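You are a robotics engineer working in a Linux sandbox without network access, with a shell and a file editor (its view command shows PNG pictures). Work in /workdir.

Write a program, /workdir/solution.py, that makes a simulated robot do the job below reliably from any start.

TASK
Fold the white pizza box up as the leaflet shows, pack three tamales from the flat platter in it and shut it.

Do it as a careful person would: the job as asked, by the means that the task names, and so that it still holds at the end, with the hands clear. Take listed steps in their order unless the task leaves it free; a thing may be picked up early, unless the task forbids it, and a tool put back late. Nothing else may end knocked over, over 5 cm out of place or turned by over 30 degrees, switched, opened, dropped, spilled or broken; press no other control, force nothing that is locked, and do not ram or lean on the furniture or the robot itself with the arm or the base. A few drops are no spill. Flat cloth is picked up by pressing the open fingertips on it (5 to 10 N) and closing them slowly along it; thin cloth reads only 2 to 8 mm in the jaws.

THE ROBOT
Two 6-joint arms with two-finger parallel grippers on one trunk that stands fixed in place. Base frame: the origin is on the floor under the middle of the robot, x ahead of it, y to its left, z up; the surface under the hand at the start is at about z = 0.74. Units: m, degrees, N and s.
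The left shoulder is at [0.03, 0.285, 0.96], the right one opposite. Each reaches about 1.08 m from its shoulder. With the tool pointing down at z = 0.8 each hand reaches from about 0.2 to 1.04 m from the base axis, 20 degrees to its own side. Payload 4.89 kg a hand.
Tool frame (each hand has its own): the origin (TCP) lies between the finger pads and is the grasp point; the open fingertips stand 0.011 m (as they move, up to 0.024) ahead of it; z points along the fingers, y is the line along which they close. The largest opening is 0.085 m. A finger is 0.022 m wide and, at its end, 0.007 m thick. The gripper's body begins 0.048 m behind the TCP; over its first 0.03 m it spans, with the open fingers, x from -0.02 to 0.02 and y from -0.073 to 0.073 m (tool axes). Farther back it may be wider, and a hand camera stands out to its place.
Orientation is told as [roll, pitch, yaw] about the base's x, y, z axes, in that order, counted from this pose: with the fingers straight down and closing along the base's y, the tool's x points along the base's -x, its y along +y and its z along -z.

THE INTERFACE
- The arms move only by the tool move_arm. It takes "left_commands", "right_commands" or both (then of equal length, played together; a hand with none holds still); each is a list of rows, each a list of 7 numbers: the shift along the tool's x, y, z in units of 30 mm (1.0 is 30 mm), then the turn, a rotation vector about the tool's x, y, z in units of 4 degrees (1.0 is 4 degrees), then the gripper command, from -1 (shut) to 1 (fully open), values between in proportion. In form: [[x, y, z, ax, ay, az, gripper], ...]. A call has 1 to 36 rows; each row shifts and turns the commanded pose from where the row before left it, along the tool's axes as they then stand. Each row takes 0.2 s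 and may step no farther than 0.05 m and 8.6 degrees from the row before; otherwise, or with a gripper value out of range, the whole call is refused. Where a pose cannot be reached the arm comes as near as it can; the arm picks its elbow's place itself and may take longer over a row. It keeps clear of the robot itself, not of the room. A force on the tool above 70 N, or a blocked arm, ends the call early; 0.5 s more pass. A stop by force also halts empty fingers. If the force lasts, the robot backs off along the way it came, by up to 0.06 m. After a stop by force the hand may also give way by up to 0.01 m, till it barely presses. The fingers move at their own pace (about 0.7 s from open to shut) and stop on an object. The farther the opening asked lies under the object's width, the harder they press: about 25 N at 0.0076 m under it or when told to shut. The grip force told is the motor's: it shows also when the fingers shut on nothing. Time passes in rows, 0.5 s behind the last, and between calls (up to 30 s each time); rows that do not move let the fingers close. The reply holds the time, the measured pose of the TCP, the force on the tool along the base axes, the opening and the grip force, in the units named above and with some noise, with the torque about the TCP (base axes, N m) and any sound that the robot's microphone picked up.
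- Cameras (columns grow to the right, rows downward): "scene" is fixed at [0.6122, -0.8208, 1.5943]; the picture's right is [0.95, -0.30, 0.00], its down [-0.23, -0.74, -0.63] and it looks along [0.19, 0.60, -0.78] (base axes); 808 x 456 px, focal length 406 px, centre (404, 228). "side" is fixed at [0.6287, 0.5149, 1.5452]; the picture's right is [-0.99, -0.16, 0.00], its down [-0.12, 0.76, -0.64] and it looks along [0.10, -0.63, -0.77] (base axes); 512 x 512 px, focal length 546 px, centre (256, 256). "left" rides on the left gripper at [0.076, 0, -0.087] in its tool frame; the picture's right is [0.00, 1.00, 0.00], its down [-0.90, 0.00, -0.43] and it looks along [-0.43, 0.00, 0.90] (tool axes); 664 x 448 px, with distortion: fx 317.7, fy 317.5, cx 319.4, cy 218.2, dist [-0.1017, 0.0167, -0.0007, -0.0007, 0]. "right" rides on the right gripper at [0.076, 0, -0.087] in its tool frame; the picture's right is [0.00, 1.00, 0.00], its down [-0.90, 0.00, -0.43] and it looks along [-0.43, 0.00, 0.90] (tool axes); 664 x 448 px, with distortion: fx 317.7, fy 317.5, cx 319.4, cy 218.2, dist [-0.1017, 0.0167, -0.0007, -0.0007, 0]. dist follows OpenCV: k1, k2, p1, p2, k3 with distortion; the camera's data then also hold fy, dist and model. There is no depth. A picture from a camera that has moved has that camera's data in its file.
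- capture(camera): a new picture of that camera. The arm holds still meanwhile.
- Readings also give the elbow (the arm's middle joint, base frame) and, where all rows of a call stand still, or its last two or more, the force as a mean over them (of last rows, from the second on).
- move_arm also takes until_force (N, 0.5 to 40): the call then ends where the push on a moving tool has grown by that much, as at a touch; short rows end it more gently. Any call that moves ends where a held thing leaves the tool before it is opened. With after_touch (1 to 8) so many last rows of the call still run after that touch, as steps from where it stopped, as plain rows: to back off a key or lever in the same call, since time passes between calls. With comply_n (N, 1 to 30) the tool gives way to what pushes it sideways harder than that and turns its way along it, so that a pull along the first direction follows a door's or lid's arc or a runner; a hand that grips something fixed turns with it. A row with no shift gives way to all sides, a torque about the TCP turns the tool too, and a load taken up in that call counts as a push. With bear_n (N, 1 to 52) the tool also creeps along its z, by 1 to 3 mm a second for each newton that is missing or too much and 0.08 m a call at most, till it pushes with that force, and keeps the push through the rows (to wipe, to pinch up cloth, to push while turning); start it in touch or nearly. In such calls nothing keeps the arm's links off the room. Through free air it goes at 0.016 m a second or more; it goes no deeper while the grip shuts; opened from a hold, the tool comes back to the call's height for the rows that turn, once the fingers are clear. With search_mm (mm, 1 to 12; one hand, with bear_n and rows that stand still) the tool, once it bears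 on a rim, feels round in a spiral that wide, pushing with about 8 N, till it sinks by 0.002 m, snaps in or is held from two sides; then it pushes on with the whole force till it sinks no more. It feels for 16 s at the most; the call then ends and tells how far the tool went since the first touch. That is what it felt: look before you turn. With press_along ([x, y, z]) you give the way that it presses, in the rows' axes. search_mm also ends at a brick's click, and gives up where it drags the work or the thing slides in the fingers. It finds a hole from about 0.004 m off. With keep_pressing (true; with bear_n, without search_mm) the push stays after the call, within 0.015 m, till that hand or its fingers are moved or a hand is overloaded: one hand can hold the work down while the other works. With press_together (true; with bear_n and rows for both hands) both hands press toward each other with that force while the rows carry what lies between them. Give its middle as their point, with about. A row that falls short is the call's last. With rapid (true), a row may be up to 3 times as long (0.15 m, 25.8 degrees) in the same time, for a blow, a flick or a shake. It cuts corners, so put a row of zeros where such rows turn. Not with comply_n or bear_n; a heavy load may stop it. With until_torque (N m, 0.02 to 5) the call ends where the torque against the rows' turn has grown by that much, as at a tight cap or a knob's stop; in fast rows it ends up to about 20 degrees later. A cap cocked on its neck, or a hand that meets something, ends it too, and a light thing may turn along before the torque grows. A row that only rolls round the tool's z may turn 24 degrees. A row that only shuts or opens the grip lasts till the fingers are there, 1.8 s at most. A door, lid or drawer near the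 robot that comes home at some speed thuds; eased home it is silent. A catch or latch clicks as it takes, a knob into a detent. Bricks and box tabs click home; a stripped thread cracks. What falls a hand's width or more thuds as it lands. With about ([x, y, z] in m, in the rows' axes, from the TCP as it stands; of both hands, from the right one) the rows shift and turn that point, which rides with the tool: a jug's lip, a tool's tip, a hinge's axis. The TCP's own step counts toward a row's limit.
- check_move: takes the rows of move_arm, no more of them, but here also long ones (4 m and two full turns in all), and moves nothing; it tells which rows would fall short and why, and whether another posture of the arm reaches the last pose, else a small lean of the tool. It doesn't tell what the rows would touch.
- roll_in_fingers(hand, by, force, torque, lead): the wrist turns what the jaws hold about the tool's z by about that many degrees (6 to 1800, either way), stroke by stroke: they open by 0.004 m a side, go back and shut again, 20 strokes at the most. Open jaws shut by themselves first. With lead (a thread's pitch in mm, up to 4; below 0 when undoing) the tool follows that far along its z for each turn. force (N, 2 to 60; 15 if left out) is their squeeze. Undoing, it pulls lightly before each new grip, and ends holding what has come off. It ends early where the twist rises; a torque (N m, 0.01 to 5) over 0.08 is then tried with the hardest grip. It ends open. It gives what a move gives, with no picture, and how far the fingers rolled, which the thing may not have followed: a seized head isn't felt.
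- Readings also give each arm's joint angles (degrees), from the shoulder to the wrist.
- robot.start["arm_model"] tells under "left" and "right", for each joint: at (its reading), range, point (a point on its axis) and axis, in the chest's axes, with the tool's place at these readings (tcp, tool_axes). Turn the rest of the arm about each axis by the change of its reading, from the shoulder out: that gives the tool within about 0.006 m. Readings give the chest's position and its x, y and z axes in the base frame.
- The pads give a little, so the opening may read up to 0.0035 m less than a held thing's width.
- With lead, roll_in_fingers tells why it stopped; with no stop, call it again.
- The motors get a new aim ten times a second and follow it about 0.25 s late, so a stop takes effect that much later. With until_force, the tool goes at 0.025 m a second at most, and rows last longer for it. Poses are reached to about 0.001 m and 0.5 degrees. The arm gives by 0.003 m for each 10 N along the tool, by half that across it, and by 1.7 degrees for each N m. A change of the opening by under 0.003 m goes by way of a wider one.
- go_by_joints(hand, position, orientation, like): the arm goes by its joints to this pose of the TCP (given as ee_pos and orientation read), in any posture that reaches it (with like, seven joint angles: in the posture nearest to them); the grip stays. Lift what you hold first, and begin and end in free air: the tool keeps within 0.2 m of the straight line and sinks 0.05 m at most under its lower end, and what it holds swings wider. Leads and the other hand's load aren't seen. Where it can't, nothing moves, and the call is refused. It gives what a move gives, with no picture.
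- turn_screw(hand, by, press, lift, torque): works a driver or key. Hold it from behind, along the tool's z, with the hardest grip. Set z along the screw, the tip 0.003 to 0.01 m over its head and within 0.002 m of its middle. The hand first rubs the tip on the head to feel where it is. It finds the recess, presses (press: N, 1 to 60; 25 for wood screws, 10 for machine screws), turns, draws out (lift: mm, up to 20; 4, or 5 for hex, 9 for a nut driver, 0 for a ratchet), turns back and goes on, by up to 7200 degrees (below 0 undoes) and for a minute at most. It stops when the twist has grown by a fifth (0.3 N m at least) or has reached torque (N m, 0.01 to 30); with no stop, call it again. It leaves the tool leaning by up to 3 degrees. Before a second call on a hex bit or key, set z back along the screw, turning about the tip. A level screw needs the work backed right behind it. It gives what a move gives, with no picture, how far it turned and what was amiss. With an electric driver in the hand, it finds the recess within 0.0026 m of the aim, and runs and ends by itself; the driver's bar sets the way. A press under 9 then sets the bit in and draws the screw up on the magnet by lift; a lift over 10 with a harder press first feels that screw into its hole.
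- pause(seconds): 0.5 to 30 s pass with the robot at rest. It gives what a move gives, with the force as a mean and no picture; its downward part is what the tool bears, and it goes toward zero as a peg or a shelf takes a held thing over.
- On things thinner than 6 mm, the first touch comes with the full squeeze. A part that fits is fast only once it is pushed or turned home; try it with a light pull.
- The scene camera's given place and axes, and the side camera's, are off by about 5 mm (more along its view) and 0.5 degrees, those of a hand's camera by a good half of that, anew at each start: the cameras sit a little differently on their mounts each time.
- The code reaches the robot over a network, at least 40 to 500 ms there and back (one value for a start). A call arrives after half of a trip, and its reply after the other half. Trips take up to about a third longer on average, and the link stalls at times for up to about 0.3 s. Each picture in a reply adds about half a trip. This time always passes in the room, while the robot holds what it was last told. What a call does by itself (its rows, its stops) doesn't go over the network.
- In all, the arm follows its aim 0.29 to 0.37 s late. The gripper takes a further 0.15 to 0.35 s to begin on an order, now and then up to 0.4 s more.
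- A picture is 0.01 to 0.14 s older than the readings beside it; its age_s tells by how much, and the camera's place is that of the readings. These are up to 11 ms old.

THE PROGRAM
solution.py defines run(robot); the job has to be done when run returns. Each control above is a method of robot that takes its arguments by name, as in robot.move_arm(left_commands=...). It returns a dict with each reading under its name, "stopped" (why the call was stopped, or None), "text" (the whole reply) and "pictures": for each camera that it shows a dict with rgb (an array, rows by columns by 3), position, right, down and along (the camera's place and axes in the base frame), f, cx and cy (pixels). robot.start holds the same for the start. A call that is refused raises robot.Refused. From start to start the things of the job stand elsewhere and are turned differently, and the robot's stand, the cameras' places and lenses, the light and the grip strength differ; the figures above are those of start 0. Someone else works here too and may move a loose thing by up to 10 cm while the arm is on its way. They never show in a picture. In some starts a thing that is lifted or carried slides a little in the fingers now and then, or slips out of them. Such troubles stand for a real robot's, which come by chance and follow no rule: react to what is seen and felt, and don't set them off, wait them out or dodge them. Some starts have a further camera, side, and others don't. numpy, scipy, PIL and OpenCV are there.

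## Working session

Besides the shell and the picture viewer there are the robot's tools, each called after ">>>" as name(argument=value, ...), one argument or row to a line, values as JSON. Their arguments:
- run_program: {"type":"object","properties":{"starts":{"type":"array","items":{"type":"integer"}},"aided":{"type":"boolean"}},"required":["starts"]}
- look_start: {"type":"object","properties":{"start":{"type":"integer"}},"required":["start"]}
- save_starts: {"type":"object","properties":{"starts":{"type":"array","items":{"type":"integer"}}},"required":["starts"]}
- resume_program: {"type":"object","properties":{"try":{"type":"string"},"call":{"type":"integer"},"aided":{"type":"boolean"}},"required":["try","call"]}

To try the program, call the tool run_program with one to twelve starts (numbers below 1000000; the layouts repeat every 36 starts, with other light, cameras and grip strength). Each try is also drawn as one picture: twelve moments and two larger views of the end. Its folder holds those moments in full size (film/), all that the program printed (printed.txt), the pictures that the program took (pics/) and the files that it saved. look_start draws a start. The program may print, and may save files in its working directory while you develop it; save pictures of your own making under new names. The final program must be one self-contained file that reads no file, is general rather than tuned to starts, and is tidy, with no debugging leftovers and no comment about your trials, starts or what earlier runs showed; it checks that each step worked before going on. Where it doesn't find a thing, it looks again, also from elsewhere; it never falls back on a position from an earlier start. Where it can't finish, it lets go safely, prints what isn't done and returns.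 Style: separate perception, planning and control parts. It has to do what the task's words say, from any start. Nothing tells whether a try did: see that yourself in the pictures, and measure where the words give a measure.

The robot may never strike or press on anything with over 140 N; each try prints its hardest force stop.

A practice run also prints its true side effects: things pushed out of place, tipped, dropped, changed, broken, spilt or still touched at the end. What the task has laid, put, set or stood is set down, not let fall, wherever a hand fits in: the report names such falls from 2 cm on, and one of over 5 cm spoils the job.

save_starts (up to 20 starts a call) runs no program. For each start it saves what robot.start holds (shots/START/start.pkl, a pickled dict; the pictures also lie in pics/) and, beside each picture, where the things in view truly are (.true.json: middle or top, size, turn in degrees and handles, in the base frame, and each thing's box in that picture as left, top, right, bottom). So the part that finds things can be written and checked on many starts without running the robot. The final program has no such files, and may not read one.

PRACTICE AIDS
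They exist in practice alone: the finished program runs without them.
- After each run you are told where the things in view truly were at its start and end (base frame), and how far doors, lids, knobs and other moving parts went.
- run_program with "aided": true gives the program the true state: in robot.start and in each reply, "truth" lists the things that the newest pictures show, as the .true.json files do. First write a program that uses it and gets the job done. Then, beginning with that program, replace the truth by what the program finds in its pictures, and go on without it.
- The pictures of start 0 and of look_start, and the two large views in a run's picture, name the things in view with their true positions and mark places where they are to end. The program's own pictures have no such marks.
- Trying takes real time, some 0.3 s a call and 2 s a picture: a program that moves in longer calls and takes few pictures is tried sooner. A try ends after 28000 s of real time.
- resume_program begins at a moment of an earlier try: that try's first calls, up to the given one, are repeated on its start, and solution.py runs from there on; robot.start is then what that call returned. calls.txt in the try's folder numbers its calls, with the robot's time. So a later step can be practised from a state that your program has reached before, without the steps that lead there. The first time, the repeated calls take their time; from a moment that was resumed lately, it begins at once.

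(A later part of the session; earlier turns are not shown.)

>>> run_program(
  starts=[4488,4525,4562,4599,4636,4673,4710,4747,4784,4821,4858,4895],
  aided=false,
)

```text
start 4488: the program ran to its end; ended at 643 s after 310 calls; force stops 0; side effects: none; picture: runs/050_start4488/film.png
truly, at the start (base frame, m): white pizza box middle [0.724, -0.243, 0.741], turned 168.0 degrees; tamale middle [0.947, 0.201, 0.759], turned 128.0 degrees; white pizza box inside top [0.723, -0.244, 0.743], turned 168.0 degrees; tamale middle [0.824, 0.115, 0.759], turned 129.0 degrees; tamale middle [0.885, 0.158, 0.759], turned 123.0 degrees; white pizza box back wall middle [0.699, -0.358, 0.741], turned to -0.0 degrees (shut 90.0, open 0.0); white pizza box right back ear middle [0.588, -0.334, 0.741], turned to 0.0 degrees (shut 90.0, open 0.0); white pizza box right side middle [0.613, -0.219, 0.741], turned to 0.0 degrees (shut 90.0, open 0.0); white pizza box left back ear middle [0.809, -0.382, 0.741], turned to 0.0 degrees (shut 90.0, open 0.0); white pizza box lid middle [0.675, -0.469, 0.741], turned to 0.0 degrees (shut 90.0, open 0.0); white pizza box left side middle [0.834, -0.267, 0.741], turned to 0.0 degrees (shut 90.0, open 0.0); white pizza box right lid wing middle [0.574, -0.451, 0.741], turned to 0.0 degrees (shut 90.0, open 0.0); white pizza box front wall middle [0.749, -0.127, 0.741], turned to -0.0 degrees (shut 90.0, open 0.0); white pizza box left lid wing middle [0.775, -0.494, 0.741], turned to 0.0 degrees (shut 90.0, open 0.0); white pizza box right front ear middle [0.638, -0.104, 0.741], turned to -0.0 degrees (shut 90.0, open 0.0); white pizza box wall top middle [0.755, -0.098, 0.741], turned to -0.0 degrees (shut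 90.0, open 0.0)
truly, at the end (base frame, m): white pizza box middle [0.666, -0.086, 0.741], turned 180.0 degrees; tamale middle [0.665, -0.04, 0.754], turned 180.0 degrees; white pizza box inside top [0.666, -0.088, 0.743], turned 180.0 degrees; tamale middle [0.665, -0.09, 0.754], turned -180.0 degrees; tamale middle [0.665, -0.145, 0.754], turned -180.0 degrees; white pizza box wall top middle [0.667, 0.002, 0.794], turned to 92.0 degrees (shut 90.0, open 0.0); white pizza box back wall middle [0.666, -0.179, 0.768], turned to 87.7 degrees (shut 90.0, open 0.0); white pizza box right back ear middle [0.609, -0.175, 0.768], turned to 89.5 degrees (shut 90.0, open 0.0); white pizza box left back ear middle [0.723, -0.175, 0.768], turned to 89.5 degrees (shut 90.0, open 0.0); white pizza box front wall middle [0.667, 0.006, 0.768], turned to 89.5 degrees (shut 90.0, open 0.0); white pizza box inner wall middle [0.667, -0.002, 0.768], turned to 87.2 degrees (shut 90.0, open 0.0); white pizza box right front ear middle [0.609, 0.002, 0.768], turned to 89.6 degrees (shut 90.0, open 0.0); white pizza box lid flap middle [0.667, -0.006, 0.767], turned to 85.6 degrees (shut 90.0, open 0.0); white pizza box left front ear middle [0.724, 0.002, 0.768], turned to 89.6 degrees (shut 90.0, open 0.0); white pizza box lid middle [0.666, -0.093, 0.792], turned to 94.2 degrees (shut 90.0, open 0.0); white pizza box right lid wing middle [0.585, -0.09, 0.771], turned to 91.8 degrees (shut 90.0, open 0.0)
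truly, parts that move: white pizza box back wall turns from 90 (shut) to 0 (open) degrees: -0 at the start, -1.1 to 90.5 on the way, 87.7 at the end; white pizza box right back ear turns from 90 (shut) to 0 (open) degrees: 0 at the start, -57.4 to 160.3 on the way, 89.5 at the end; white pizza box right side turns from 90 (shut) to 0 (open) degrees: 0 at the start, 0 to 154.5 on the way, 89.8 at the end; white pizza box left back ear turns from 90 (shut) to 0 (open) degrees: 0 at the start, -28 to 157 on the way, 89.5 at the end; white pizza box lid turns from 90 (shut) to 0 (open) degrees: 0 at the start, -1.4 to 94.2 on the way, 94.2 at the end; white pizza box left side turns from 90 (shut) to 0 (open) degrees: 0 at the start, 0 to 147 on the way, 89.6 at the end; white pizza box right lid wing turns from 90 (shut) to 0 (open) degrees: 0 at the start, 0 to 161.6 on the way, 91.8 at the end; white pizza box front wall turns from 90 (shut) to 0 (open) degrees: -0 at the start, -0 to 90 on the way, 89.5 at the end
The box is folded, packed and shut.

start 4525: the program ran to its end; ended at 643 s after 323 calls; force stops 0; side effects: none; picture: runs/050_start4525/film.png
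truly, at the start (base frame, m): white pizza box middle [0.713, -0.234, 0.741], turned 147.0 degrees; tamale middle [0.76, 0.198, 0.759], turned 113.0 degrees; white pizza box inside top [0.712, -0.236, 0.743], turned 147.0 degrees; tamale middle [0.692, 0.167, 0.759], turned 119.0 degrees; tamale middle [0.828, 0.229, 0.759], turned 118.0 degrees; white pizza box right back ear middle [0.554, -0.272, 0.741], turned to 0.0 degrees (shut 90.0, open 0.0); white pizza box back wall middle [0.649, -0.333, 0.741], turned to -0.0 degrees (shut 90.0, open 0.0); white pizza box right side middle [0.618, -0.173, 0.741], turned to 0.0 degrees (shut 90.0, open 0.0); white pizza box right lid wing middle [0.499, -0.376, 0.741], turned to 0.0 degrees (shut 90.0, open 0.0); white pizza box lid middle [0.587, -0.428, 0.741], turned to 0.0 degrees (shut 90.0, open 0.0); flat platter middle [0.76, 0.198, 0.744], turned 115.0 degrees; white pizza box left back ear middle [0.744, -0.394, 0.741], turned to 0.0 degrees (shut 90.0, open 0.0); white pizza box right front ear middle [0.682, -0.074, 0.741], turned to -0.0 degrees (shut 90.0, open 0.0); white pizza box left side middle [0.808, -0.296, 0.741], turned to -0.0 degrees (shut 90.0, open 0.0); white pizza box left lid wing middle [0.672, -0.487, 0.741], turned to 0.0 degrees (shut 90.0, open 0.0); white pizza box front wall middle [0.777, -0.135, 0.741], turned to -0.0 degrees (shut 90.0, open 0.0)
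truly, at the end (base frame, m): white pizza box middle [0.661, -0.087, 0.741], turned 179.0 degrees; tamale middle [0.662, -0.039, 0.754], turned 180.0 degrees; white pizza box inside top [0.661, -0.088, 0.743], turned 179.0 degrees; tamale middle [0.66, -0.089, 0.754], turned 180.0 degrees; tamale middle [0.66, -0.145, 0.754], turned 179.0 degrees; white pizza box wall top middle [0.662, 0.002, 0.794], turned to 91.4 degrees (shut 90.0, open 0.0); white pizza box back wall middle [0.659, -0.179, 0.768], turned to 87.7 degrees (shut 90.0, open 0.0); white pizza box left back ear middle [0.717, -0.176, 0.768], turned to 89.5 degrees (shut 90.0, open 0.0); white pizza box right back ear middle [0.602, -0.174, 0.768], turned to 89.5 degrees (shut 90.0, open 0.0); white pizza box front wall middle [0.662, 0.005, 0.768], turned to 89.5 degrees (shut 90.0, open 0.0); white pizza box inner wall middle [0.662, -0.002, 0.768], turned to 87.8 degrees (shut 90.0, open 0.0); white pizza box right front ear middle [0.605, 0.003, 0.768], turned to 89.6 degrees (shut 90.0, open 0.0); white pizza box lid flap middle [0.662, -0.006, 0.767], turned to 85.6 degrees (shut 90.0, open 0.0); white pizza box left front ear middle [0.72, 0.001, 0.768], turned to 89.6 degrees (shut 90.0, open 0.0); flat platter middle [0.76, 0.198, 0.744], turned 115.0 degrees; white pizza box lid middle [0.661, -0.094, 0.792], turned to 94.2 degrees (shut 90.0, open 0.0)
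truly, parts that move: white pizza box right back ear turns from 90 (shut) to 0 (open) degrees: 0 at the start, -50.4 to 160.3 on the way, 89.5 at the end; white pizza box back wall turns from 90 (shut) to 0 (open) degrees: -0 at the start, -1.3 to 90.5 on the way, 87.7 at the end; white pizza box right side turns from 90 (shut) to 0 (open) degrees: 0 at the start, 0 to 152.6 on the way, 89.6 at the end; white pizza box right lid wing turns from 90 (shut) to 0 (open) degrees: 0 at the start, 0 to 159.8 on the way, 92.3 at the end; white pizza box lid turns from 90 (shut) to 0 (open) degrees: 0 at the start, -1.4 to 94.2 on the way, 94.2 at the end; white pizza box left back ear turns from 90 (shut) to 0 (open) degrees: 0 at the start, -29.9 to 154.1 on the way, 89.5 at the end; white pizza box right front ear turns from 90 (shut) to 0 (open) degrees: -0 at the start, -50.5 to 158.7 on the way, 89.6 at the end; white pizza box left side turns from 90 (shut) to 0 (open) degrees: -0 at the start, -0 to 147.4 on the way, 89.6 at the end
The box is folded, packed and shut.

start 4562: the program ran to its end; ended at 697 s after 301 calls; force stops 0; side effects: none; picture: runs/050_start4562/film.png
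truly, at the start (base frame, m): white pizza box middle [0.794, -0.102, 0.741], turned -174.0 degrees; tamale middle [0.952, 0.258, 0.759], turned 119.0 degrees; white pizza box inside top [0.794, -0.104, 0.743], turned -174.0 degrees; tamale middle [0.888, 0.219, 0.759], turned 125.0 degrees; tamale middle [1.016, 0.296, 0.759], turned 124.0 degrees; white pizza box right back ear middle [0.694, -0.231, 0.741], turned to 0.0 degrees (shut 90.0, open 0.0); white pizza box right side middle [0.681, -0.114, 0.741], turned to -0.0 degrees (shut 90.0, open 0.0); white pizza box right lid wing middle [0.716, -0.346, 0.741], turned to 0.0 degrees (shut 90.0, open 0.0); white pizza box back wall middle [0.806, -0.22, 0.741], turned to -0.0 degrees (shut 90.0, open 0.0); white pizza box lid middle [0.818, -0.332, 0.741], turned to 0.0 degrees (shut 90.0, open 0.0); white pizza box right front ear middle [0.67, 0.003, 0.741], turned to -0.0 degrees (shut 90.0, open 0.0); flat platter middle [0.952, 0.258, 0.744], turned 121.0 degrees; white pizza box inner wall middle [0.776, 0.075, 0.741], turned to -0.0 degrees (shut 90.0, open 0.0)
truly, at the end (base frame, m): white pizza box middle [0.767, -0.085, 0.741], turned 179.0 degrees; tamale middle [0.77, -0.037, 0.754], turned 180.0 degrees; white pizza box inside top [0.767, -0.087, 0.743], turned 179.0 degrees; tamale middle [0.767, -0.087, 0.754], turned 178.0 degrees; tamale middle [0.766, -0.143, 0.754], turned 180.0 degrees; white pizza box wall top middle [0.768, 0.003, 0.794], turned to 91.4 degrees (shut 90.0, open 0.0); white pizza box right back ear middle [0.709, -0.173, 0.768], turned to 89.5 degrees (shut 90.0, open 0.0); white pizza box right front ear middle [0.71, 0.004, 0.768], turned to 89.6 degrees (shut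 90.0, open 0.0); white pizza box back wall middle [0.766, -0.178, 0.768], turned to 87.7 degrees (shut 90.0, open 0.0); white pizza box front wall middle [0.768, 0.007, 0.768], turned to 89.5 degrees (shut 90.0, open 0.0); white pizza box inner wall middle [0.768, -0.001, 0.768], turned to 87.8 degrees (shut 90.0, open 0.0); white pizza box lid flap middle [0.768, -0.005, 0.766], turned to 85.4 degrees (shut 90.0, open 0.0); white pizza box lid middle [0.767, -0.092, 0.791], turned to 94.3 degrees (shut 90.0, open 0.0); white pizza box left back ear middle [0.823, -0.174, 0.768], turned to 89.5 degrees (shut 90.0, open 0.0); white pizza box right lid wing middle [0.686, -0.089, 0.77], turned to 92.1 degrees (shut 90.0, open 0.0); white pizza box right side middle [0.68, -0.084, 0.768], turned to 89.7 degrees (shut 90.0, open 0.0)
truly, parts that move: white pizza box right back ear turns from 90 (shut) to 0 (open) degrees: 0 at the start, -43.2 to 159.8 on the way, 89.5 at the end; white pizza box right side turns from 90 (shut) to 0 (open) degrees: -0 at the start, -0 to 150.6 on the way, 89.7 at the end; white pizza box right lid wing turns from 90 (shut) to 0 (open) degrees: 0 at the start, 0 to 163 on the way, 92.1 at the end; white pizza box back wall turns from 90 (shut) to 0 (open) degrees: -0 at the start, -0.9 to 90.5 on the way, 87.7 at the end; white pizza box lid turns from 90 (shut) to 0 (open) degrees: 0 at the start, -1.3 to 94.3 on the way, 94.3 at the end; white pizza box right front ear turns from 90 (shut) to 0 (open) degrees: -0 at the start, -43.2 to 157.9 on the way, 89.6 at the end; white pizza box inner wall turns from 90 (shut) to 0 (open) degrees: -0 at the start, -0.1 to 106.9 on the way, 87.8 at the end; white pizza box wall top turns from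 90 (shut) to 0 (open) degrees: -0 at the start, -0 to 94.2 on the way, 91.4 at the end
The box is folded, packed and shut.

start 4599: the program ran to its end; ended at 736 s after 326 calls; force stops 0; side effects: none; picture: runs/050_start4599/film.png
truly, at the start (base frame, m): white pizza box middle [0.771, -0.14, 0.741], turned -180.0 degrees; tamale middle [0.808, 0.215, 0.759], turned 32.0 degrees; white pizza box inside top [0.771, -0.141, 0.743], turned -180.0 degrees; tamale middle [0.767, 0.278, 0.759], turned 38.0 degrees; tamale middle [0.849, 0.153, 0.759], turned 37.0 degrees; white pizza box back wall middle [0.772, -0.258, 0.741], turned to -0.0 degrees (shut 90.0, open 0.0); white pizza box right back ear middle [0.659, -0.258, 0.741], turned to 0.0 degrees (shut 90.0, open 0.0); white pizza box lid middle [0.773, -0.371, 0.741], turned to 0.0 degrees (shut 90.0, open 0.0); white pizza box right lid wing middle [0.67, -0.375, 0.741], turned to 0.0 degrees (shut 90.0, open 0.0); white pizza box left back ear middle [0.885, -0.257, 0.741], turned to 0.0 degrees (shut 90.0, open 0.0); white pizza box left lid wing middle [0.875, -0.374, 0.741], turned to 0.0 degrees (shut 90.0, open 0.0); white pizza box right side middle [0.658, -0.141, 0.741], turned to 0.0 degrees (shut 90.0, open 0.0); white pizza box lid flap middle [0.773, -0.479, 0.741], turned to 0.0 degrees (shut 90.0, open 0.0); white pizza box left side middle [0.884, -0.139, 0.741], turned to 0.0 degrees (shut 90.0, open 0.0); white pizza box front wall middle [0.77, -0.021, 0.741], turned to -0.0 degrees (shut 90.0, open 0.0); white pizza box right front ear middle [0.657, -0.023, 0.741], turned to -0.0 degrees (shut 90.0, open 0.0)
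truly, at the end (base frame, m): white pizza box middle [0.72, -0.088, 0.741], turned 180.0 degrees; tamale middle [0.724, -0.044, 0.754], turned 0.0 degrees; white pizza box inside top [0.72, -0.09, 0.743], turned 180.0 degrees; tamale middle [0.723, -0.091, 0.754], turned 1.0 degrees; tamale middle [0.723, -0.147, 0.754], turned 0.0 degrees; white pizza box wall top middle [0.72, 0.0, 0.794], turned to 91.8 degrees (shut 90.0, open 0.0); white pizza box right back ear middle [0.662, -0.177, 0.768], turned to 89.5 degrees (shut 90.0, open 0.0); white pizza box back wall middle [0.72, -0.181, 0.768], turned to 87.7 degrees (shut 90.0, open 0.0); white pizza box right front ear middle [0.663, 0.0, 0.768], turned to 89.6 degrees (shut 90.0, open 0.0); white pizza box front wall middle [0.72, 0.004, 0.768], turned to 89.5 degrees (shut 90.0, open 0.0); white pizza box inner wall middle [0.72, -0.004, 0.768], turned to 87.4 degrees (shut 90.0, open 0.0); white pizza box left back ear middle [0.777, -0.177, 0.768], turned to 89.5 degrees (shut 90.0, open 0.0); white pizza box lid flap middle [0.72, -0.008, 0.767], turned to 85.7 degrees (shut 90.0, open 0.0); white pizza box lid middle [0.72, -0.095, 0.792], turned to 94.0 degrees (shut 90.0, open 0.0); white pizza box left front ear middle [0.777, 0.0, 0.768], turned to 89.6 degrees (shut 90.0, open 0.0); white pizza box right lid wing middle [0.638, -0.092, 0.771], turned to 91.8 degrees (shut 90.0, open 0.0)
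truly, parts that move: white pizza box back wall turns from 90 (shut) to 0 (open) degrees: -0 at the start, -0.9 to 90.5 on the way, 87.7 at the end; white pizza box right back ear turns from 90 (shut) to 0 (open) degrees: 0 at the start, -57.3 to 157.9 on the way, 89.5 at the end; white pizza box lid turns from 90 (shut) to 0 (open) degrees: 0 at the start, -1.6 to 94 on the way, 94 at the end; white pizza box right lid wing turns from 90 (shut) to 0 (open) degrees: 0 at the start, 0 to 162.7 on the way, 91.8 at the end; white pizza box left back ear turns from 90 (shut) to 0 (open) degrees: 0 at the start, -27.9 to 158.2 on the way, 89.5 at the end; white pizza box left lid wing turns from 90 (shut) to 0 (open) degrees: 0 at the start, 0 to 162 on the way, 94.4 at the end; white pizza box right side turns from 90 (shut) to 0 (open) degrees: 0 at the start, 0 to 154.5 on the way, 90 at the end; white pizza box lid flap turns from 90 (shut) to 0 (open) degrees: 0 at the start, 0 to 105.9 on the way, 85.7 at the end
The box is folded, packed and shut.

start 4636: the program ran to its end; ended at 705 s after 325 calls; force stops 0; side effects: none; picture: runs/050_start4636/film.png
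truly, at the start (base frame, m): white pizza box middle [0.775, -0.2, 0.741], turned 172.0 degrees; tamale middle [0.703, 0.108, 0.759], turned -18.0 degrees; white pizza box inside top [0.775, -0.201, 0.743], turned 172.0 degrees; tamale middle [0.757, 0.248, 0.759], turned -17.0 degrees; tamale middle [0.73, 0.178, 0.759], turned -23.0 degrees; white pizza box right back ear middle [0.646, -0.3, 0.741], turned to 0.0 degrees (shut 90.0, open 0.0); white pizza box back wall middle [0.758, -0.317, 0.741], turned to -0.0 degrees (shut 90.0, open 0.0); white pizza box right side middle [0.663, -0.183, 0.741], turned to 0.0 degrees (shut 90.0, open 0.0); white pizza box right lid wing middle [0.639, -0.417, 0.741], turned to 0.0 degrees (shut 90.0, open 0.0); white pizza box lid middle [0.742, -0.429, 0.741], turned to 0.0 degrees (shut 90.0, open 0.0); white pizza box left back ear middle [0.87, -0.332, 0.741], turned to 0.0 degrees (shut 90.0, open 0.0); flat platter middle [0.73, 0.178, 0.744], turned -21.0 degrees; white pizza box left side middle [0.887, -0.216, 0.741], turned to 0.0 degrees (shut 90.0, open 0.0); white pizza box right front ear middle [0.68, -0.067, 0.741], turned to -0.0 degrees (shut 90.0, open 0.0); white pizza box front wall middle [0.792, -0.083, 0.741], turned to -0.0 degrees (shut 90.0, open 0.0); white pizza box left lid wing middle [0.843, -0.447, 0.741], turned to 0.0 degrees (shut 90.0, open 0.0)
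truly, at the end (base frame, m): white pizza box middle [0.669, -0.098, 0.741], turned 180.0 degrees; tamale middle [0.672, -0.053, 0.754], turned 0.0 degrees; white pizza box inside top [0.669, -0.1, 0.743], turned 180.0 degrees; tamale middle [0.672, -0.097, 0.754], turned 1.0 degrees; tamale middle [0.674, -0.157, 0.754], turned 1.0 degrees; white pizza box wall top middle [0.669, -0.01, 0.794], turned to 91.8 degrees (shut 90.0, open 0.0); white pizza box back wall middle [0.669, -0.191, 0.768], turned to 87.7 degrees (shut 90.0, open 0.0); white pizza box right back ear middle [0.612, -0.187, 0.768], turned to 89.5 degrees (shut 90.0, open 0.0); white pizza box left back ear middle [0.726, -0.187, 0.768], turned to 89.5 degrees (shut 90.0, open 0.0); flat platter middle [0.73, 0.178, 0.744], turned -21.0 degrees; white pizza box lid middle [0.669, -0.105, 0.791], turned to 94.3 degrees (shut 90.0, open 0.0); white pizza box front wall middle [0.669, -0.007, 0.768], turned to 89.5 degrees (shut 90.0, open 0.0); white pizza box inner wall middle [0.669, -0.014, 0.768], turned to 87.5 degrees (shut 90.0, open 0.0); white pizza box right front ear middle [0.612, -0.01, 0.768], turned to 89.6 degrees (shut 90.0, open 0.0); white pizza box lid flap middle [0.669, -0.018, 0.766], turned to 85.4 degrees (shut 90.0, open 0.0); white pizza box left front ear middle [0.726, -0.01, 0.768], turned to 89.6 degrees (shut 90.0, open 0.0)
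truly, parts that move: white pizza box right back ear turns from 90 (shut) to 0 (open) degrees: 0 at the start, -56.3 to 158.7 on the way, 89.5 at the end; white pizza box back wall turns from 90 (shut) to 0 (open) degrees: -0 at the start, -1.2 to 90.5 on the way, 87.7 at the end; white pizza box right side turns from 90 (shut) to 0 (open) degrees: 0 at the start, 0 to 154.2 on the way, 90 at the end; white pizza box right lid wing turns from 90 (shut) to 0 (open) degrees: 0 at the start, 0 to 164.1 on the way, 92 at the end; white pizza box lid turns from 90 (shut) to 0 (open) degrees: 0 at the start, -1.4 to 94.3 on the way, 94.3 at the end; white pizza box left back ear turns from 90 (shut) to 0 (open) degrees: 0 at the start, -27.9 to 156.9 on the way, 89.5 at the end; white pizza box left side turns from 90 (shut) to 0 (open) degrees: 0 at the start, 0 to 146.9 on the way, 89.6 at the end; white pizza box right front ear turns from 90 (shut) to 0 (open) degrees: -0 at the start, -56.4 to 159.1 on the way, 89.6 at the end
The box is folded, packed and shut.

start 4673: the program ran to its end; ended at 662 s after 333 calls; force stops 0; side effects: none; picture: runs/050_start4673/film.png
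truly, at the start (base frame, m): white pizza box middle [0.753, -0.199, 0.741], turned 0.0 degrees; tamale middle [0.956, 0.241, 0.759], turned 88.0 degrees; white pizza box inside top [0.753, -0.197, 0.743], turned 0.0 degrees; tamale middle [0.881, 0.248, 0.759], turned 83.0 degrees; tamale middle [0.806, 0.256, 0.759], turned 89.0 degrees; white pizza box left side middle [0.64, -0.199, 0.741], turned to -0.0 degrees (shut 90.0, open 0.0); white pizza box lid flap middle [0.755, 0.141, 0.741], turned to 0.0 degrees (shut 90.0, open 0.0); white pizza box left front ear middle [0.64, -0.316, 0.741], turned to -0.0 degrees (shut 90.0, open 0.0); white pizza box left lid wing middle [0.652, 0.036, 0.741], turned to 0.0 degrees (shut 90.0, open 0.0); white pizza box left back ear middle [0.641, -0.081, 0.741], turned to 0.0 degrees (shut 90.0, open 0.0); white pizza box lid middle [0.754, 0.032, 0.741], turned to 0.0 degrees (shut 90.0, open 0.0); white pizza box front wall middle [0.753, -0.317, 0.741], turned to -0.0 degrees (shut 90.0, open 0.0); flat platter middle [0.881, 0.248, 0.744], turned 85.0 degrees; white pizza box wall top middle [0.753, -0.347, 0.741], turned to -0.0 degrees (shut 90.0, open 0.0); white pizza box back wall middle [0.754, -0.081, 0.741], turned to -0.0 degrees (shut 90.0, open 0.0); white pizza box inner wall middle [0.753, -0.377, 0.741], turned to -0.0 degrees (shut 90.0, open 0.0)
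truly, at the end (base frame, m): white pizza box middle [0.711, -0.234, 0.741], turned 0.0 degrees; tamale middle [0.709, -0.28, 0.754], turned 180.0 degrees; white pizza box inside top [0.711, -0.232, 0.743], turned 0.0 degrees; tamale middle [0.709, -0.233, 0.754], turned 179.0 degrees; tamale middle [0.711, -0.175, 0.754], turned -180.0 degrees; white pizza box wall top middle [0.711, -0.322, 0.795], turned to 86.6 degrees (shut 90.0, open 0.0); white pizza box left front ear middle [0.654, -0.323, 0.768], turned to 89.6 degrees (shut 90.0, open 0.0); white pizza box front wall middle [0.711, -0.326, 0.768], turned to 89.5 degrees (shut 90.0, open 0.0); white pizza box inner wall middle [0.711, -0.319, 0.769], turned to 92.7 degrees (shut 90.0, open 0.0); white pizza box lid flap middle [0.711, -0.314, 0.767], turned to 86.2 degrees (shut 90.0, open 0.0); white pizza box lid middle [0.711, -0.227, 0.792], turned to 93.6 degrees (shut 90.0, open 0.0); white pizza box right front ear middle [0.768, -0.322, 0.768], turned to 89.6 degrees (shut 90.0, open 0.0); white pizza box left lid wing middle [0.63, -0.23, 0.771], turned to 92.3 degrees (shut 90.0, open 0.0); white pizza box left side middle [0.624, -0.234, 0.768], turned to 89.5 degrees (shut 90.0, open 0.0); white pizza box right lid wing middle [0.791, -0.23, 0.771], turned to 94.0 degrees (shut 90.0, open 0.0); white pizza box right side middle [0.798, -0.234, 0.768], turned to 89.5 degrees (shut 90.0, open 0.0)
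truly, parts that move: white pizza box left side turns from 90 (shut) to 0 (open) degrees: -0 at the start, -0 to 150.7 on the way, 89.5 at the end; white pizza box lid flap turns from 90 (shut) to 0 (open) degrees: 0 at the start, 0 to 106.6 on the way, 86.2 at the end; white pizza box left front ear turns from 90 (shut) to 0 (open) degrees: -0 at the start, -43.5 to 160 on the way, 89.6 at the end; white pizza box left lid wing turns from 90 (shut) to 0 (open) degrees: 0 at the start, 0 to 160.5 on the way, 92.3 at the end; white pizza box left back ear turns from 90 (shut) to 0 (open) degrees: 0 at the start, -43.4 to 160 on the way, 90.2 at the end; white pizza box lid turns from 90 (shut) to 0 (open) degrees: 0 at the start, -1.3 to 93.6 on the way, 93.6 at the end; white pizza box front wall turns from 90 (shut) to 0 (open) degrees: -0 at the start, -0 to 89.9 on the way, 89.5 at the end; white pizza box wall top turns from 90 (shut) to 0 (open) degrees: -0 at the start, -0 to 97.4 on the way, 86.6 at the end
Trouble in folding in the back ears: the box has moved
The box is folded, packed and shut.

start 4710: the program ran to its end; ended at 724 s after 320 calls; force stops 0; side effects: none; picture: runs/050_start4710/film.png
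truly, at the start (base frame, m): white pizza box middle [0.835, -0.236, 0.741], turned 176.0 degrees; tamale middle [0.847, 0.149, 0.759], turned -42.0 degrees; white pizza box inside top [0.835, -0.238, 0.743], turned 176.0 degrees; tamale middle [0.799, 0.092, 0.759], turned -37.0 degrees; tamale middle [0.895, 0.207, 0.759], turned -36.0 degrees; white pizza box right back ear middle [0.715, -0.346, 0.741], turned to 0.0 degrees (shut 90.0, open 0.0); white pizza box right lid wing middle [0.717, -0.463, 0.741], turned to 0.0 degrees (shut 90.0, open 0.0); white pizza box back wall middle [0.827, -0.354, 0.741], turned to -0.0 degrees (shut 90.0, open 0.0); white pizza box lid middle [0.819, -0.467, 0.741], turned to 0.0 degrees (shut 90.0, open 0.0); white pizza box right side middle [0.723, -0.228, 0.741], turned to 0.0 degrees (shut 90.0, open 0.0); white pizza box lid flap middle [0.812, -0.575, 0.741], turned to 0.0 degrees (shut 90.0, open 0.0); white pizza box left back ear middle [0.94, -0.361, 0.741], turned to 0.0 degrees (shut 90.0, open 0.0); white pizza box left lid wing middle [0.922, -0.478, 0.741], turned to 0.0 degrees (shut 90.0, open 0.0); white pizza box right front ear middle [0.731, -0.111, 0.741], turned to -0.0 degrees (shut 90.0, open 0.0); white pizza box left side middle [0.948, -0.244, 0.741], turned to 0.0 degrees (shut 90.0, open 0.0); white pizza box front wall middle [0.844, -0.118, 0.741], turned to -0.0 degrees (shut 90.0, open 0.0)
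truly, at the end (base frame, m): white pizza box middle [0.665, -0.092, 0.741], turned 180.0 degrees; tamale middle [0.67, -0.048, 0.754], turned 0.0 degrees; tamale middle [0.668, -0.096, 0.754], turned 3.0 degrees; tamale middle [0.67, -0.15, 0.754], turned -2.0 degrees; white pizza box wall top middle [0.665, -0.004, 0.794], turned to 90.7 degrees (shut 90.0, open 0.0); white pizza box back wall middle [0.664, -0.185, 0.768], turned to 87.7 degrees (shut 90.0, open 0.0); white pizza box right back ear middle [0.607, -0.18, 0.768], turned to 89.5 degrees (shut 90.0, open 0.0); white pizza box left back ear middle [0.721, -0.181, 0.768], turned to 89.5 degrees (shut 90.0, open 0.0); white pizza box front wall middle [0.665, 0.0, 0.768], turned to 89.5 degrees (shut 90.0, open 0.0); white pizza box inner wall middle [0.665, -0.008, 0.768], turned to 88.5 degrees (shut 90.0, open 0.0); white pizza box lid middle [0.665, -0.099, 0.791], turned to 94.3 degrees (shut 90.0, open 0.0); white pizza box lid flap middle [0.665, -0.012, 0.766], turned to 85.5 degrees (shut 90.0, open 0.0); white pizza box left front ear middle [0.723, -0.004, 0.768], turned to 89.6 degrees (shut 90.0, open 0.0); white pizza box right lid wing middle [0.583, -0.096, 0.771], turned to 92.0 degrees (shut 90.0, open 0.0); white pizza box left lid wing middle [0.745, -0.097, 0.771], turned to 93.5 degrees (shut 90.0, open 0.0); flat platter middle [0.847, 0.149, 0.744], turned -40.0 degrees
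truly, parts that move: white pizza box right back ear turns from 90 (shut) to 0 (open) degrees: 0 at the start, -57.5 to 158.6 on the way, 89.5 at the end; white pizza box right lid wing turns from 90 (shut) to 0 (open) degrees: 0 at the start, 0 to 163.3 on the way, 92 at the end; white pizza box back wall turns from 90 (shut) to 0 (open) degrees: -0 at the start, -0.8 to 90.5 on the way, 87.7 at the end; white pizza box lid turns from 90 (shut) to 0 (open) degrees: 0 at the start, -1.4 to 94.3 on the way, 94.3 at the end; white pizza box right side turns from 90 (shut) to 0 (open) degrees: 0 at the start, 0 to 154.5 on the way, 90 at the end; white pizza box lid flap turns from 90 (shut) to 0 (open) degrees: 0 at the start, 0 to 108.7 on the way, 85.5 at the end; white pizza box left back ear turns from 90 (shut) to 0 (open) degrees: 0 at the start, -27.9 to 158.7 on the way, 89.5 at the end; white pizza box left lid wing turns from 90 (shut) to 0 (open) degrees: 0 at the start, 0 to 160.2 on the way, 93.5 at the end
The box is folded, packed and shut.

start 4747: the program ran to its end; ended at 706 s after 331 calls; force stops 0; side effects: none; picture: runs/050_start4747/film.png
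truly, at the start (base frame, m): white pizza box middle [0.736, -0.179, 0.741], turned -170.0 degrees; tamale middle [0.851, 0.2, 0.759], turned -164.0 degrees; white pizza box inside top [0.736, -0.181, 0.743], turned -170.0 degrees; tamale middle [0.828, 0.272, 0.759], turned -159.0 degrees; tamale middle [0.875, 0.129, 0.759], turned -158.0 degrees; white pizza box right side middle [0.624, -0.2, 0.741], turned to 0.0 degrees (shut 90.0, open 0.0); white pizza box right front ear middle [0.603, -0.084, 0.741], turned to -0.0 degrees (shut 90.0, open 0.0); white pizza box right back ear middle [0.646, -0.315, 0.741], turned to 0.0 degrees (shut 90.0, open 0.0); white pizza box front wall middle [0.714, -0.063, 0.741], turned to -0.0 degrees (shut 90.0, open 0.0); white pizza box wall top middle [0.709, -0.034, 0.741], turned to -0.0 degrees (shut 90.0, open 0.0); white pizza box inner wall middle [0.703, -0.005, 0.741], turned to -0.0 degrees (shut 90.0, open 0.0); white pizza box back wall middle [0.757, -0.296, 0.741], turned to -0.0 degrees (shut 90.0, open 0.0); white pizza box right lid wing middle [0.677, -0.429, 0.741], turned to 0.0 degrees (shut 90.0, open 0.0); flat platter middle [0.851, 0.2, 0.744], turned -162.0 degrees; white pizza box left side middle [0.847, -0.159, 0.741], turned to 0.0 degrees (shut 90.0, open 0.0); white pizza box left front ear middle [0.826, -0.043, 0.741], turned to -0.0 degrees (shut 90.0, open 0.0)
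truly, at the end (base frame, m): white pizza box middle [0.673, -0.09, 0.741], turned -180.0 degrees; tamale middle [0.677, -0.041, 0.754], turned 180.0 degrees; white pizza box inside top [0.673, -0.092, 0.743], turned -180.0 degrees; tamale middle [0.673, -0.092, 0.754], turned -180.0 degrees; tamale middle [0.674, -0.148, 0.754], turned -180.0 degrees; white pizza box wall top middle [0.672, -0.002, 0.795], turned to 90.2 degrees (shut 90.0, open 0.0); white pizza box back wall middle [0.673, -0.183, 0.768], turned to 87.7 degrees (shut 90.0, open 0.0); white pizza box right back ear middle [0.616, -0.179, 0.768], turned to 89.5 degrees (shut 90.0, open 0.0); white pizza box left back ear middle [0.731, -0.179, 0.768], turned to 89.5 degrees (shut 90.0, open 0.0); white pizza box front wall middle [0.672, 0.001, 0.768], turned to 89.5 degrees (shut 90.0, open 0.0); white pizza box inner wall middle [0.672, -0.006, 0.768], turned to 89.0 degrees (shut 90.0, open 0.0); white pizza box right front ear middle [0.615, -0.002, 0.768], turned to 89.6 degrees (shut 90.0, open 0.0); white pizza box lid flap middle [0.672, -0.01, 0.767], turned to 85.9 degrees (shut 90.0, open 0.0); white pizza box lid middle [0.673, -0.098, 0.792], turned to 93.9 degrees (shut 90.0, open 0.0); white pizza box left front ear middle [0.73, -0.002, 0.768], turned to 89.6 degrees (shut 90.0, open 0.0); white pizza box right lid wing middle [0.591, -0.095, 0.771], turned to 91.7 degrees (shut 90.0, open 0.0)
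truly, parts that move: white pizza box right side turns from 90 (shut) to 0 (open) degrees: 0 at the start, 0 to 155.1 on the way, 90.1 at the end; white pizza box right front ear turns from 90 (shut) to 0 (open) degrees: -0 at the start, -59.2 to 159.2 on the way, 89.6 at the end; white pizza box right back ear turns from 90 (shut) to 0 (open) degrees: 0 at the start, -59.1 to 160.3 on the way, 89.5 at the end; white pizza box front wall turns from 90 (shut) to 0 (open) degrees: -0 at the start, -0 to 90 on the way, 89.5 at the end; white pizza box wall top turns from 90 (shut) to 0 (open) degrees: -0 at the start, -0 to 97.2 on the way, 90.2 at the end; white pizza box inner wall turns from 90 (shut) to 0 (open) degrees: -0 at the start, -1.6 to 109.5 on the way, 89 at the end; white pizza box back wall turns from 90 (shut) to 0 (open) degrees: -0 at the start, -1.1 to 90.5 on the way, 87.7 at the end; white pizza box right lid wing turns from 90 (shut) to 0 (open) degrees: 0 at the start, 0 to 157.5 on the way, 91.7 at the end
The box is folded, packed and shut.

start 4784: the program ran to its end; ended at 682 s after 339 calls; force stops 0; side effects: none; picture: runs/050_start4784/film.png
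truly, at the start (base frame, m): white pizza box middle [0.775, -0.036, 0.741], turned -148.0 degrees; tamale middle [0.908, 0.3, 0.759], turned -170.0 degrees; white pizza box inside top [0.776, -0.038, 0.743], turned -148.0 degrees; tamale middle [0.917, 0.225, 0.759], turned -175.0 degrees; tamale middle [0.926, 0.151, 0.759], turned -169.0 degrees; white pizza box right side middle [0.679, -0.097, 0.741], turned to 0.0 degrees (shut 90.0, open 0.0); white pizza box right front ear middle [0.617, 0.003, 0.741], turned to -0.0 degrees (shut 90.0, open 0.0); white pizza box inner wall middle [0.681, 0.114, 0.741], turned to -0.0 degrees (shut 90.0, open 0.0); white pizza box right back ear middle [0.742, -0.196, 0.741], turned to 0.0 degrees (shut 90.0, open 0.0); white pizza box wall top middle [0.696, 0.089, 0.741], turned to -0.0 degrees (shut 90.0, open 0.0); white pizza box front wall middle [0.712, 0.064, 0.741], turned to -0.0 degrees (shut 90.0, open 0.0); white pizza box left front ear middle [0.808, 0.123, 0.741], turned to -0.0 degrees (shut 90.0, open 0.0); white pizza box back wall middle [0.838, -0.137, 0.741], turned to -0.0 degrees (shut 90.0, open 0.0); white pizza box right lid wing middle [0.812, -0.29, 0.741], turned to 0.0 degrees (shut 90.0, open 0.0); white pizza box left side middle [0.871, 0.024, 0.741], turned to 0.0 degrees (shut 90.0, open 0.0); flat platter middle [0.917, 0.225, 0.744], turned -173.0 degrees
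truly, at the end (base frame, m): white pizza box middle [0.716, -0.092, 0.741], turned 180.0 degrees; tamale middle [0.717, -0.044, 0.754], turned 180.0 degrees; white pizza box inside top [0.716, -0.094, 0.743], turned 180.0 degrees; tamale middle [0.717, -0.092, 0.754], turned -179.0 degrees; tamale middle [0.717, -0.151, 0.754], turned -179.0 degrees; white pizza box wall top middle [0.717, -0.004, 0.795], turned to 90.0 degrees (shut 90.0, open 0.0); white pizza box right back ear middle [0.659, -0.18, 0.768], turned to 89.5 degrees (shut 90.0, open 0.0); white pizza box back wall middle [0.716, -0.185, 0.768], turned to 87.7 degrees (shut 90.0, open 0.0); white pizza box right front ear middle [0.659, -0.003, 0.768], turned to 89.6 degrees (shut 90.0, open 0.0); white pizza box front wall middle [0.717, 0.0, 0.768], turned to 89.5 degrees (shut 90.0, open 0.0); white pizza box left back ear middle [0.773, -0.181, 0.768], turned to 89.5 degrees (shut 90.0, open 0.0); white pizza box inner wall middle [0.717, -0.007, 0.768], turned to 89.3 degrees (shut 90.0, open 0.0); white pizza box lid middle [0.716, -0.099, 0.791], turned to 94.2 degrees (shut 90.0, open 0.0); white pizza box lid flap middle [0.717, -0.012, 0.766], turned to 85.5 degrees (shut 90.0, open 0.0); white pizza box left front ear middle [0.774, -0.004, 0.768], turned to 89.6 degrees (shut 90.0, open 0.0); white pizza box right lid wing middle [0.635, -0.096, 0.771], turned to 92.1 degrees (shut 90.0, open 0.0)
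truly, parts that move: white pizza box right side turns from 90 (shut) to 0 (open) degrees: 0 at the start, 0 to 153.8 on the way, 89.6 at the end; white pizza box right front ear turns from 90 (shut) to 0 (open) degrees: -0 at the start, -54.7 to 156.8 on the way, 89.6 at the end; white pizza box inner wall turns from 90 (shut) to 0 (open) degrees: -0 at the start, -1.6 to 110 on the way, 89.3 at the end; white pizza box right back ear turns from 90 (shut) to 0 (open) degrees: 0 at the start, -54.6 to 160.3 on the way, 89.5 at the end; white pizza box wall top turns from 90 (shut) to 0 (open) degrees: -0 at the start, -0 to 97.6 on the way, 90 at the end; white pizza box front wall turns from 90 (shut) to 0 (open) degrees: -0 at the start, -0 to 90 on the way, 89.5 at the end; white pizza box left front ear turns from 90 (shut) to 0 (open) degrees: -0 at the start, -27.3 to 157.1 on the way, 89.6 at the end; white pizza box back wall turns from 90 (shut) to 0 (open) degrees: -0 at the start, -1.4 to 90.5 on the way, 87.7 at the end
Trouble in locking the front wall: the box isn't seen clearly
The box is folded, packed and shut.

start 4821: the program ran to its end; ended at 616 s after 313 calls; force stops 0; side effects: none; picture: runs/050_start4821/film.png
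truly, at the start (base frame, m): white pizza box middle [0.74, -0.155, 0.741], turned -178.0 degrees; tamale middle [0.783, 0.27, 0.759], turned -125.0 degrees; white pizza box inside top [0.74, -0.157, 0.743], turned -178.0 degrees; tamale middle [0.901, 0.178, 0.759], turned -124.0 degrees; tamale middle [0.842, 0.224, 0.759], turned -130.0 degrees; white pizza box right back ear middle [0.631, -0.276, 0.741], turned to 0.0 degrees (shut 90.0, open 0.0); white pizza box right side middle [0.627, -0.158, 0.741], turned to 0.0 degrees (shut 90.0, open 0.0); white pizza box right lid wing middle [0.644, -0.392, 0.741], turned to 0.0 degrees (shut 90.0, open 0.0); white pizza box back wall middle [0.743, -0.273, 0.741], turned to -0.0 degrees (shut 90.0, open 0.0); white pizza box lid middle [0.746, -0.386, 0.741], turned to 0.0 degrees (shut 90.0, open 0.0); flat platter middle [0.842, 0.224, 0.744], turned -128.0 degrees; white pizza box right front ear middle [0.624, -0.041, 0.741], turned to -0.0 degrees (shut 90.0, open 0.0); white pizza box left back ear middle [0.856, -0.27, 0.741], turned to 0.0 degrees (shut 90.0, open 0.0); white pizza box lid flap middle [0.749, -0.495, 0.741], turned to 0.0 degrees (shut 90.0, open 0.0); white pizza box front wall middle [0.737, -0.037, 0.741], turned to -0.0 degrees (shut 90.0, open 0.0); white pizza box left lid wing middle [0.849, -0.387, 0.741], turned to 0.0 degrees (shut 90.0, open 0.0)
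truly, at the end (base frame, m): white pizza box middle [0.669, -0.089, 0.741], turned 179.0 degrees; tamale middle [0.671, -0.044, 0.754], turned 179.0 degrees; white pizza box inside top [0.669, -0.09, 0.743], turned 179.0 degrees; tamale middle [0.668, -0.088, 0.754], turned 180.0 degrees; tamale middle [0.668, -0.146, 0.754], turned 179.0 degrees; white pizza box wall top middle [0.67, 0.0, 0.795], turned to 89.5 degrees (shut 90.0, open 0.0); white pizza box back wall middle [0.667, -0.181, 0.768], turned to 87.8 degrees (shut 90.0, open 0.0); white pizza box right back ear middle [0.61, -0.176, 0.768], turned to 89.6 degrees (shut 90.0, open 0.0); white pizza box left back ear middle [0.725, -0.178, 0.768], turned to 89.6 degrees (shut 90.0, open 0.0); white pizza box front wall middle [0.67, 0.003, 0.768], turned to 89.5 degrees (shut 90.0, open 0.0); white pizza box inner wall middle [0.67, -0.004, 0.768], turned to 89.7 degrees (shut 90.0, open 0.0); white pizza box right front ear middle [0.613, 0.001, 0.768], turned to 89.6 degrees (shut 90.0, open 0.0); white pizza box lid flap middle [0.67, -0.009, 0.766], turned to 85.6 degrees (shut 90.0, open 0.0); white pizza box left front ear middle [0.727, -0.001, 0.768], turned to 89.6 degrees (shut 90.0, open 0.0); white pizza box lid middle [0.669, -0.096, 0.791], turned to 94.2 degrees (shut 90.0, open 0.0); white pizza box right lid wing middle [0.588, -0.092, 0.771], turned to 92.2 degrees (shut 90.0, open 0.0)
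truly, parts that move: white pizza box right back ear turns from 90 (shut) to 0 (open) degrees: 0 at the start, -47.1 to 161 on the way, 89.6 at the end; white pizza box right side turns from 90 (shut) to 0 (open) degrees: 0 at the start, 0 to 151.6 on the way, 89.6 at the end; white pizza box right lid wing turns from 90 (shut) to 0 (open) degrees: 0 at the start, 0 to 161.6 on the way, 92.2 at the end; white pizza box back wall turns from 90 (shut) to 0 (open) degrees: -0 at the start, -0.5 to 90.5 on the way, 87.8 at the end; white pizza box lid turns from 90 (shut) to 0 (open) degrees: 0 at the start, -1.4 to 94.2 on the way, 94.2 at the end; white pizza box right front ear turns from 90 (shut) to 0 (open) degrees: -0 at the start, -47.2 to 158.2 on the way, 89.6 at the end; white pizza box left back ear turns from 90 (shut) to 0 (open) degrees: 0 at the start, -28.6 to 156.4 on the way, 89.6 at the end; white pizza box lid flap turns from 90 (shut) to 0 (open) degrees: 0 at the start, 0 to 106.2 on the way, 85.6 at the end
The box is folded, packed and shut.

start 4858: the program ran to its end; ended at 764 s after 328 calls; force stops 0; side effects: none; picture: runs/050_start4858/film.png
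truly, at the start (base frame, m): white pizza box middle [0.789, -0.215, 0.741], turned 166.0 degrees; tamale middle [0.829, 0.145, 0.759], turned 85.0 degrees; white pizza box inside top [0.789, -0.217, 0.743], turned 166.0 degrees; tamale middle [0.755, 0.154, 0.759], turned 80.0 degrees; tamale middle [0.681, 0.164, 0.759], turned 86.0 degrees; white pizza box right back ear middle [0.651, -0.302, 0.741], turned to 0.0 degrees (shut 90.0, open 0.0); white pizza box right lid wing middle [0.633, -0.418, 0.741], turned to 0.0 degrees (shut 90.0, open 0.0); white pizza box right side middle [0.679, -0.188, 0.741], turned to 0.0 degrees (shut 90.0, open 0.0); white pizza box back wall middle [0.761, -0.33, 0.741], turned to -0.0 degrees (shut 90.0, open 0.0); white pizza box lid middle [0.734, -0.44, 0.741], turned to 0.0 degrees (shut 90.0, open 0.0); white pizza box right front ear middle [0.708, -0.074, 0.741], turned to -0.0 degrees (shut 90.0, open 0.0); white pizza box lid flap middle [0.708, -0.545, 0.741], turned to 0.0 degrees (shut 90.0, open 0.0); flat platter middle [0.755, 0.154, 0.744], turned 82.0 degrees; white pizza box left back ear middle [0.871, -0.356, 0.741], turned to 0.0 degrees (shut 90.0, open 0.0); white pizza box left lid wing middle [0.833, -0.468, 0.741], turned to 0.0 degrees (shut 90.0, open 0.0); white pizza box front wall middle [0.818, -0.1, 0.741], turned to -0.0 degrees (shut 90.0, open 0.0)
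truly, at the end (base frame, m): white pizza box middle [0.669, -0.088, 0.741], turned -180.0 degrees; tamale middle [0.668, -0.043, 0.754], turned -180.0 degrees; tamale middle [0.665, -0.09, 0.754], turned -179.0 degrees; white pizza box wall top middle [0.668, 0.0, 0.794], turned to 91.7 degrees (shut 90.0, open 0.0); white pizza box back wall middle [0.669, -0.181, 0.768], turned to 87.7 degrees (shut 90.0, open 0.0); white pizza box right back ear middle [0.611, -0.177, 0.768], turned to 89.5 degrees (shut 90.0, open 0.0); white pizza box left back ear middle [0.726, -0.177, 0.768], turned to 89.5 degrees (shut 90.0, open 0.0); white pizza box front wall middle [0.668, 0.004, 0.768], turned to 89.5 degrees (shut 90.0, open 0.0); white pizza box inner wall middle [0.668, -0.003, 0.768], turned to 87.6 degrees (shut 90.0, open 0.0); flat platter middle [0.755, 0.154, 0.744], turned 82.0 degrees; white pizza box lid flap middle [0.668, -0.008, 0.767], turned to 85.8 degrees (shut 90.0, open 0.0); white pizza box left front ear middle [0.726, 0.0, 0.768], turned to 89.6 degrees (shut 90.0, open 0.0); white pizza box lid middle [0.669, -0.095, 0.792], turned to 93.9 degrees (shut 90.0, open 0.0); white pizza box right lid wing middle [0.587, -0.092, 0.771], turned to 92.4 degrees (shut 90.0, open 0.0); white pizza box left lid wing middle [0.75, -0.092, 0.771], turned to 92.3 degrees (shut 90.0, open 0.0); white pizza box right side middle [0.582, -0.088, 0.768], turned to 89.9 degrees (shut 90.0, open 0.0)
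truly, parts that move: white pizza box right back ear turns from 90 (shut) to 0 (open) degrees: 0 at the start, -56.3 to 159.8 on the way, 89.5 at the end; white pizza box right lid wing turns from 90 (shut) to 0 (open) degrees: 0 at the start, 0 to 160.7 on the way, 92.4 at the end; white pizza box right side turns from 90 (shut) to 0 (open) degrees: 0 at the start, 0 to 154.2 on the way, 89.9 at the end; white pizza box back wall turns from 90 (shut) to 0 (open) degrees: -0 at the start, -1.2 to 90.5 on the way, 87.7 at the end; white pizza box lid turns from 90 (shut) to 0 (open) degrees: 0 at the start, -1.4 to 93.9 on the way, 93.9 at the end; white pizza box right front ear turns from 90 (shut) to 0 (open) degrees: -0 at the start, -56.3 to 157.1 on the way, 89.6 at the end; white pizza box lid flap turns from 90 (shut) to 0 (open) degrees: 0 at the start, 0 to 105 on the way, 85.8 at the end; white pizza box left back ear turns from 90 (shut) to 0 (open) degrees: 0 at the start, -27.9 to 158.8 on the way, 89.5 at the end
The box is folded, packed and shut.

start 4895: the program ran to its end; ended at 644 s after 321 calls; force stops 0; side effects: none; picture: runs/050_start4895/film.png
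truly, at the start (base frame, m): white pizza box middle [0.788, -0.103, 0.741], turned 143.0 degrees; tamale middle [0.722, 0.166, 0.759], turned -30.0 degrees; white pizza box inside top [0.787, -0.104, 0.743], turned 143.0 degrees; tamale middle [0.804, 0.292, 0.759], turned -29.0 degrees; tamale middle [0.763, 0.229, 0.759], turned -35.0 degrees; white pizza box right lid wing middle [0.563, -0.226, 0.741], turned to 0.0 degrees (shut 90.0, open 0.0); white pizza box lid middle [0.647, -0.286, 0.741], turned to -0.0 degrees (shut 90.0, open 0.0); white pizza box right back ear middle [0.627, -0.127, 0.741], turned to 0.0 degrees (shut 90.0, open 0.0); white pizza box lid flap middle [0.581, -0.372, 0.741], turned to 0.0 degrees (shut 90.0, open 0.0); white pizza box back wall middle [0.716, -0.196, 0.741], turned to -0.0 degrees (shut 90.0, open 0.0); white pizza box left lid wing middle [0.727, -0.351, 0.741], turned to 0.0 degrees (shut 90.0, open 0.0); white pizza box right side middle [0.698, -0.034, 0.741], turned to 0.0 degrees (shut 90.0, open 0.0); white pizza box left back ear middle [0.806, -0.265, 0.741], turned to 0.0 degrees (shut 90.0, open 0.0); flat platter middle [0.763, 0.229, 0.744], turned -33.0 degrees; white pizza box left side middle [0.878, -0.171, 0.741], turned to -0.0 degrees (shut 90.0, open 0.0); white pizza box right front ear middle [0.77, 0.059, 0.741], turned to -0.0 degrees (shut 90.0, open 0.0)
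truly, at the end (base frame, m): white pizza box middle [0.716, -0.087, 0.741], turned 180.0 degrees; white pizza box inside top [0.716, -0.088, 0.743], turned 180.0 degrees; tamale middle [0.722, -0.085, 0.754], turned 1.0 degrees; tamale middle [0.721, -0.144, 0.754], turned 0.0 degrees; white pizza box wall top middle [0.716, 0.002, 0.794], turned to 91.4 degrees (shut 90.0, open 0.0); white pizza box right back ear middle [0.658, -0.175, 0.768], turned to 89.5 degrees (shut 90.0, open 0.0); white pizza box back wall middle [0.715, -0.179, 0.768], turned to 87.7 degrees (shut 90.0, open 0.0); white pizza box right front ear middle [0.659, 0.002, 0.768], turned to 89.6 degrees (shut 90.0, open 0.0); white pizza box front wall middle [0.716, 0.005, 0.768], turned to 89.5 degrees (shut 90.0, open 0.0); white pizza box inner wall middle [0.716, -0.002, 0.768], turned to 87.9 degrees (shut 90.0, open 0.0); white pizza box left back ear middle [0.772, -0.176, 0.768], turned to 89.5 degrees (shut 90.0, open 0.0); white pizza box lid flap middle [0.716, -0.006, 0.766], turned to 85.4 degrees (shut 90.0, open 0.0); white pizza box lid middle [0.716, -0.094, 0.791], turned to 94.3 degrees (shut 90.0, open 0.0); flat platter middle [0.763, 0.229, 0.744], turned -33.0 degrees; white pizza box left front ear middle [0.774, 0.001, 0.768], turned to 89.6 degrees (shut 90.0, open 0.0); white pizza box right lid wing middle [0.635, -0.09, 0.77], turned to 92.4 degrees (shut 90.0, open 0.0)
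truly, parts that move: white pizza box right lid wing turns from 90 (shut) to 0 (open) degrees: 0 at the start, 0 to 161 on the way, 92.4 at the end; white pizza box lid turns from 90 (shut) to 0 (open) degrees: -0 at the start, -1.3 to 94.3 on the way, 94.3 at the end; white pizza box right back ear turns from 90 (shut) to 0 (open) degrees: 0 at the start, -66.5 to 159 on the way, 89.5 at the end; white pizza box lid flap turns from 90 (shut) to 0 (open) degrees: 0 at the start, 0 to 109.8 on the way, 85.4 at the end; white pizza box back wall turns from 90 (shut) to 0 (open) degrees: -0 at the start, -1.3 to 90.5 on the way, 87.7 at the end; white pizza box left lid wing turns from 90 (shut) to 0 (open) degrees: 0 at the start, 0 to 160.9 on the way, 93.5 at the end; white pizza box right side turns from 90 (shut) to 0 (open) degrees: 0 at the start, 0 to 157.3 on the way, 89.8 at the end; white pizza box left back ear turns from 90 (shut) to 0 (open) degrees: 0 at the start, -27.9 to 158.6 on the way, 89.5 at the end
The box is folded, packed and shut.
```

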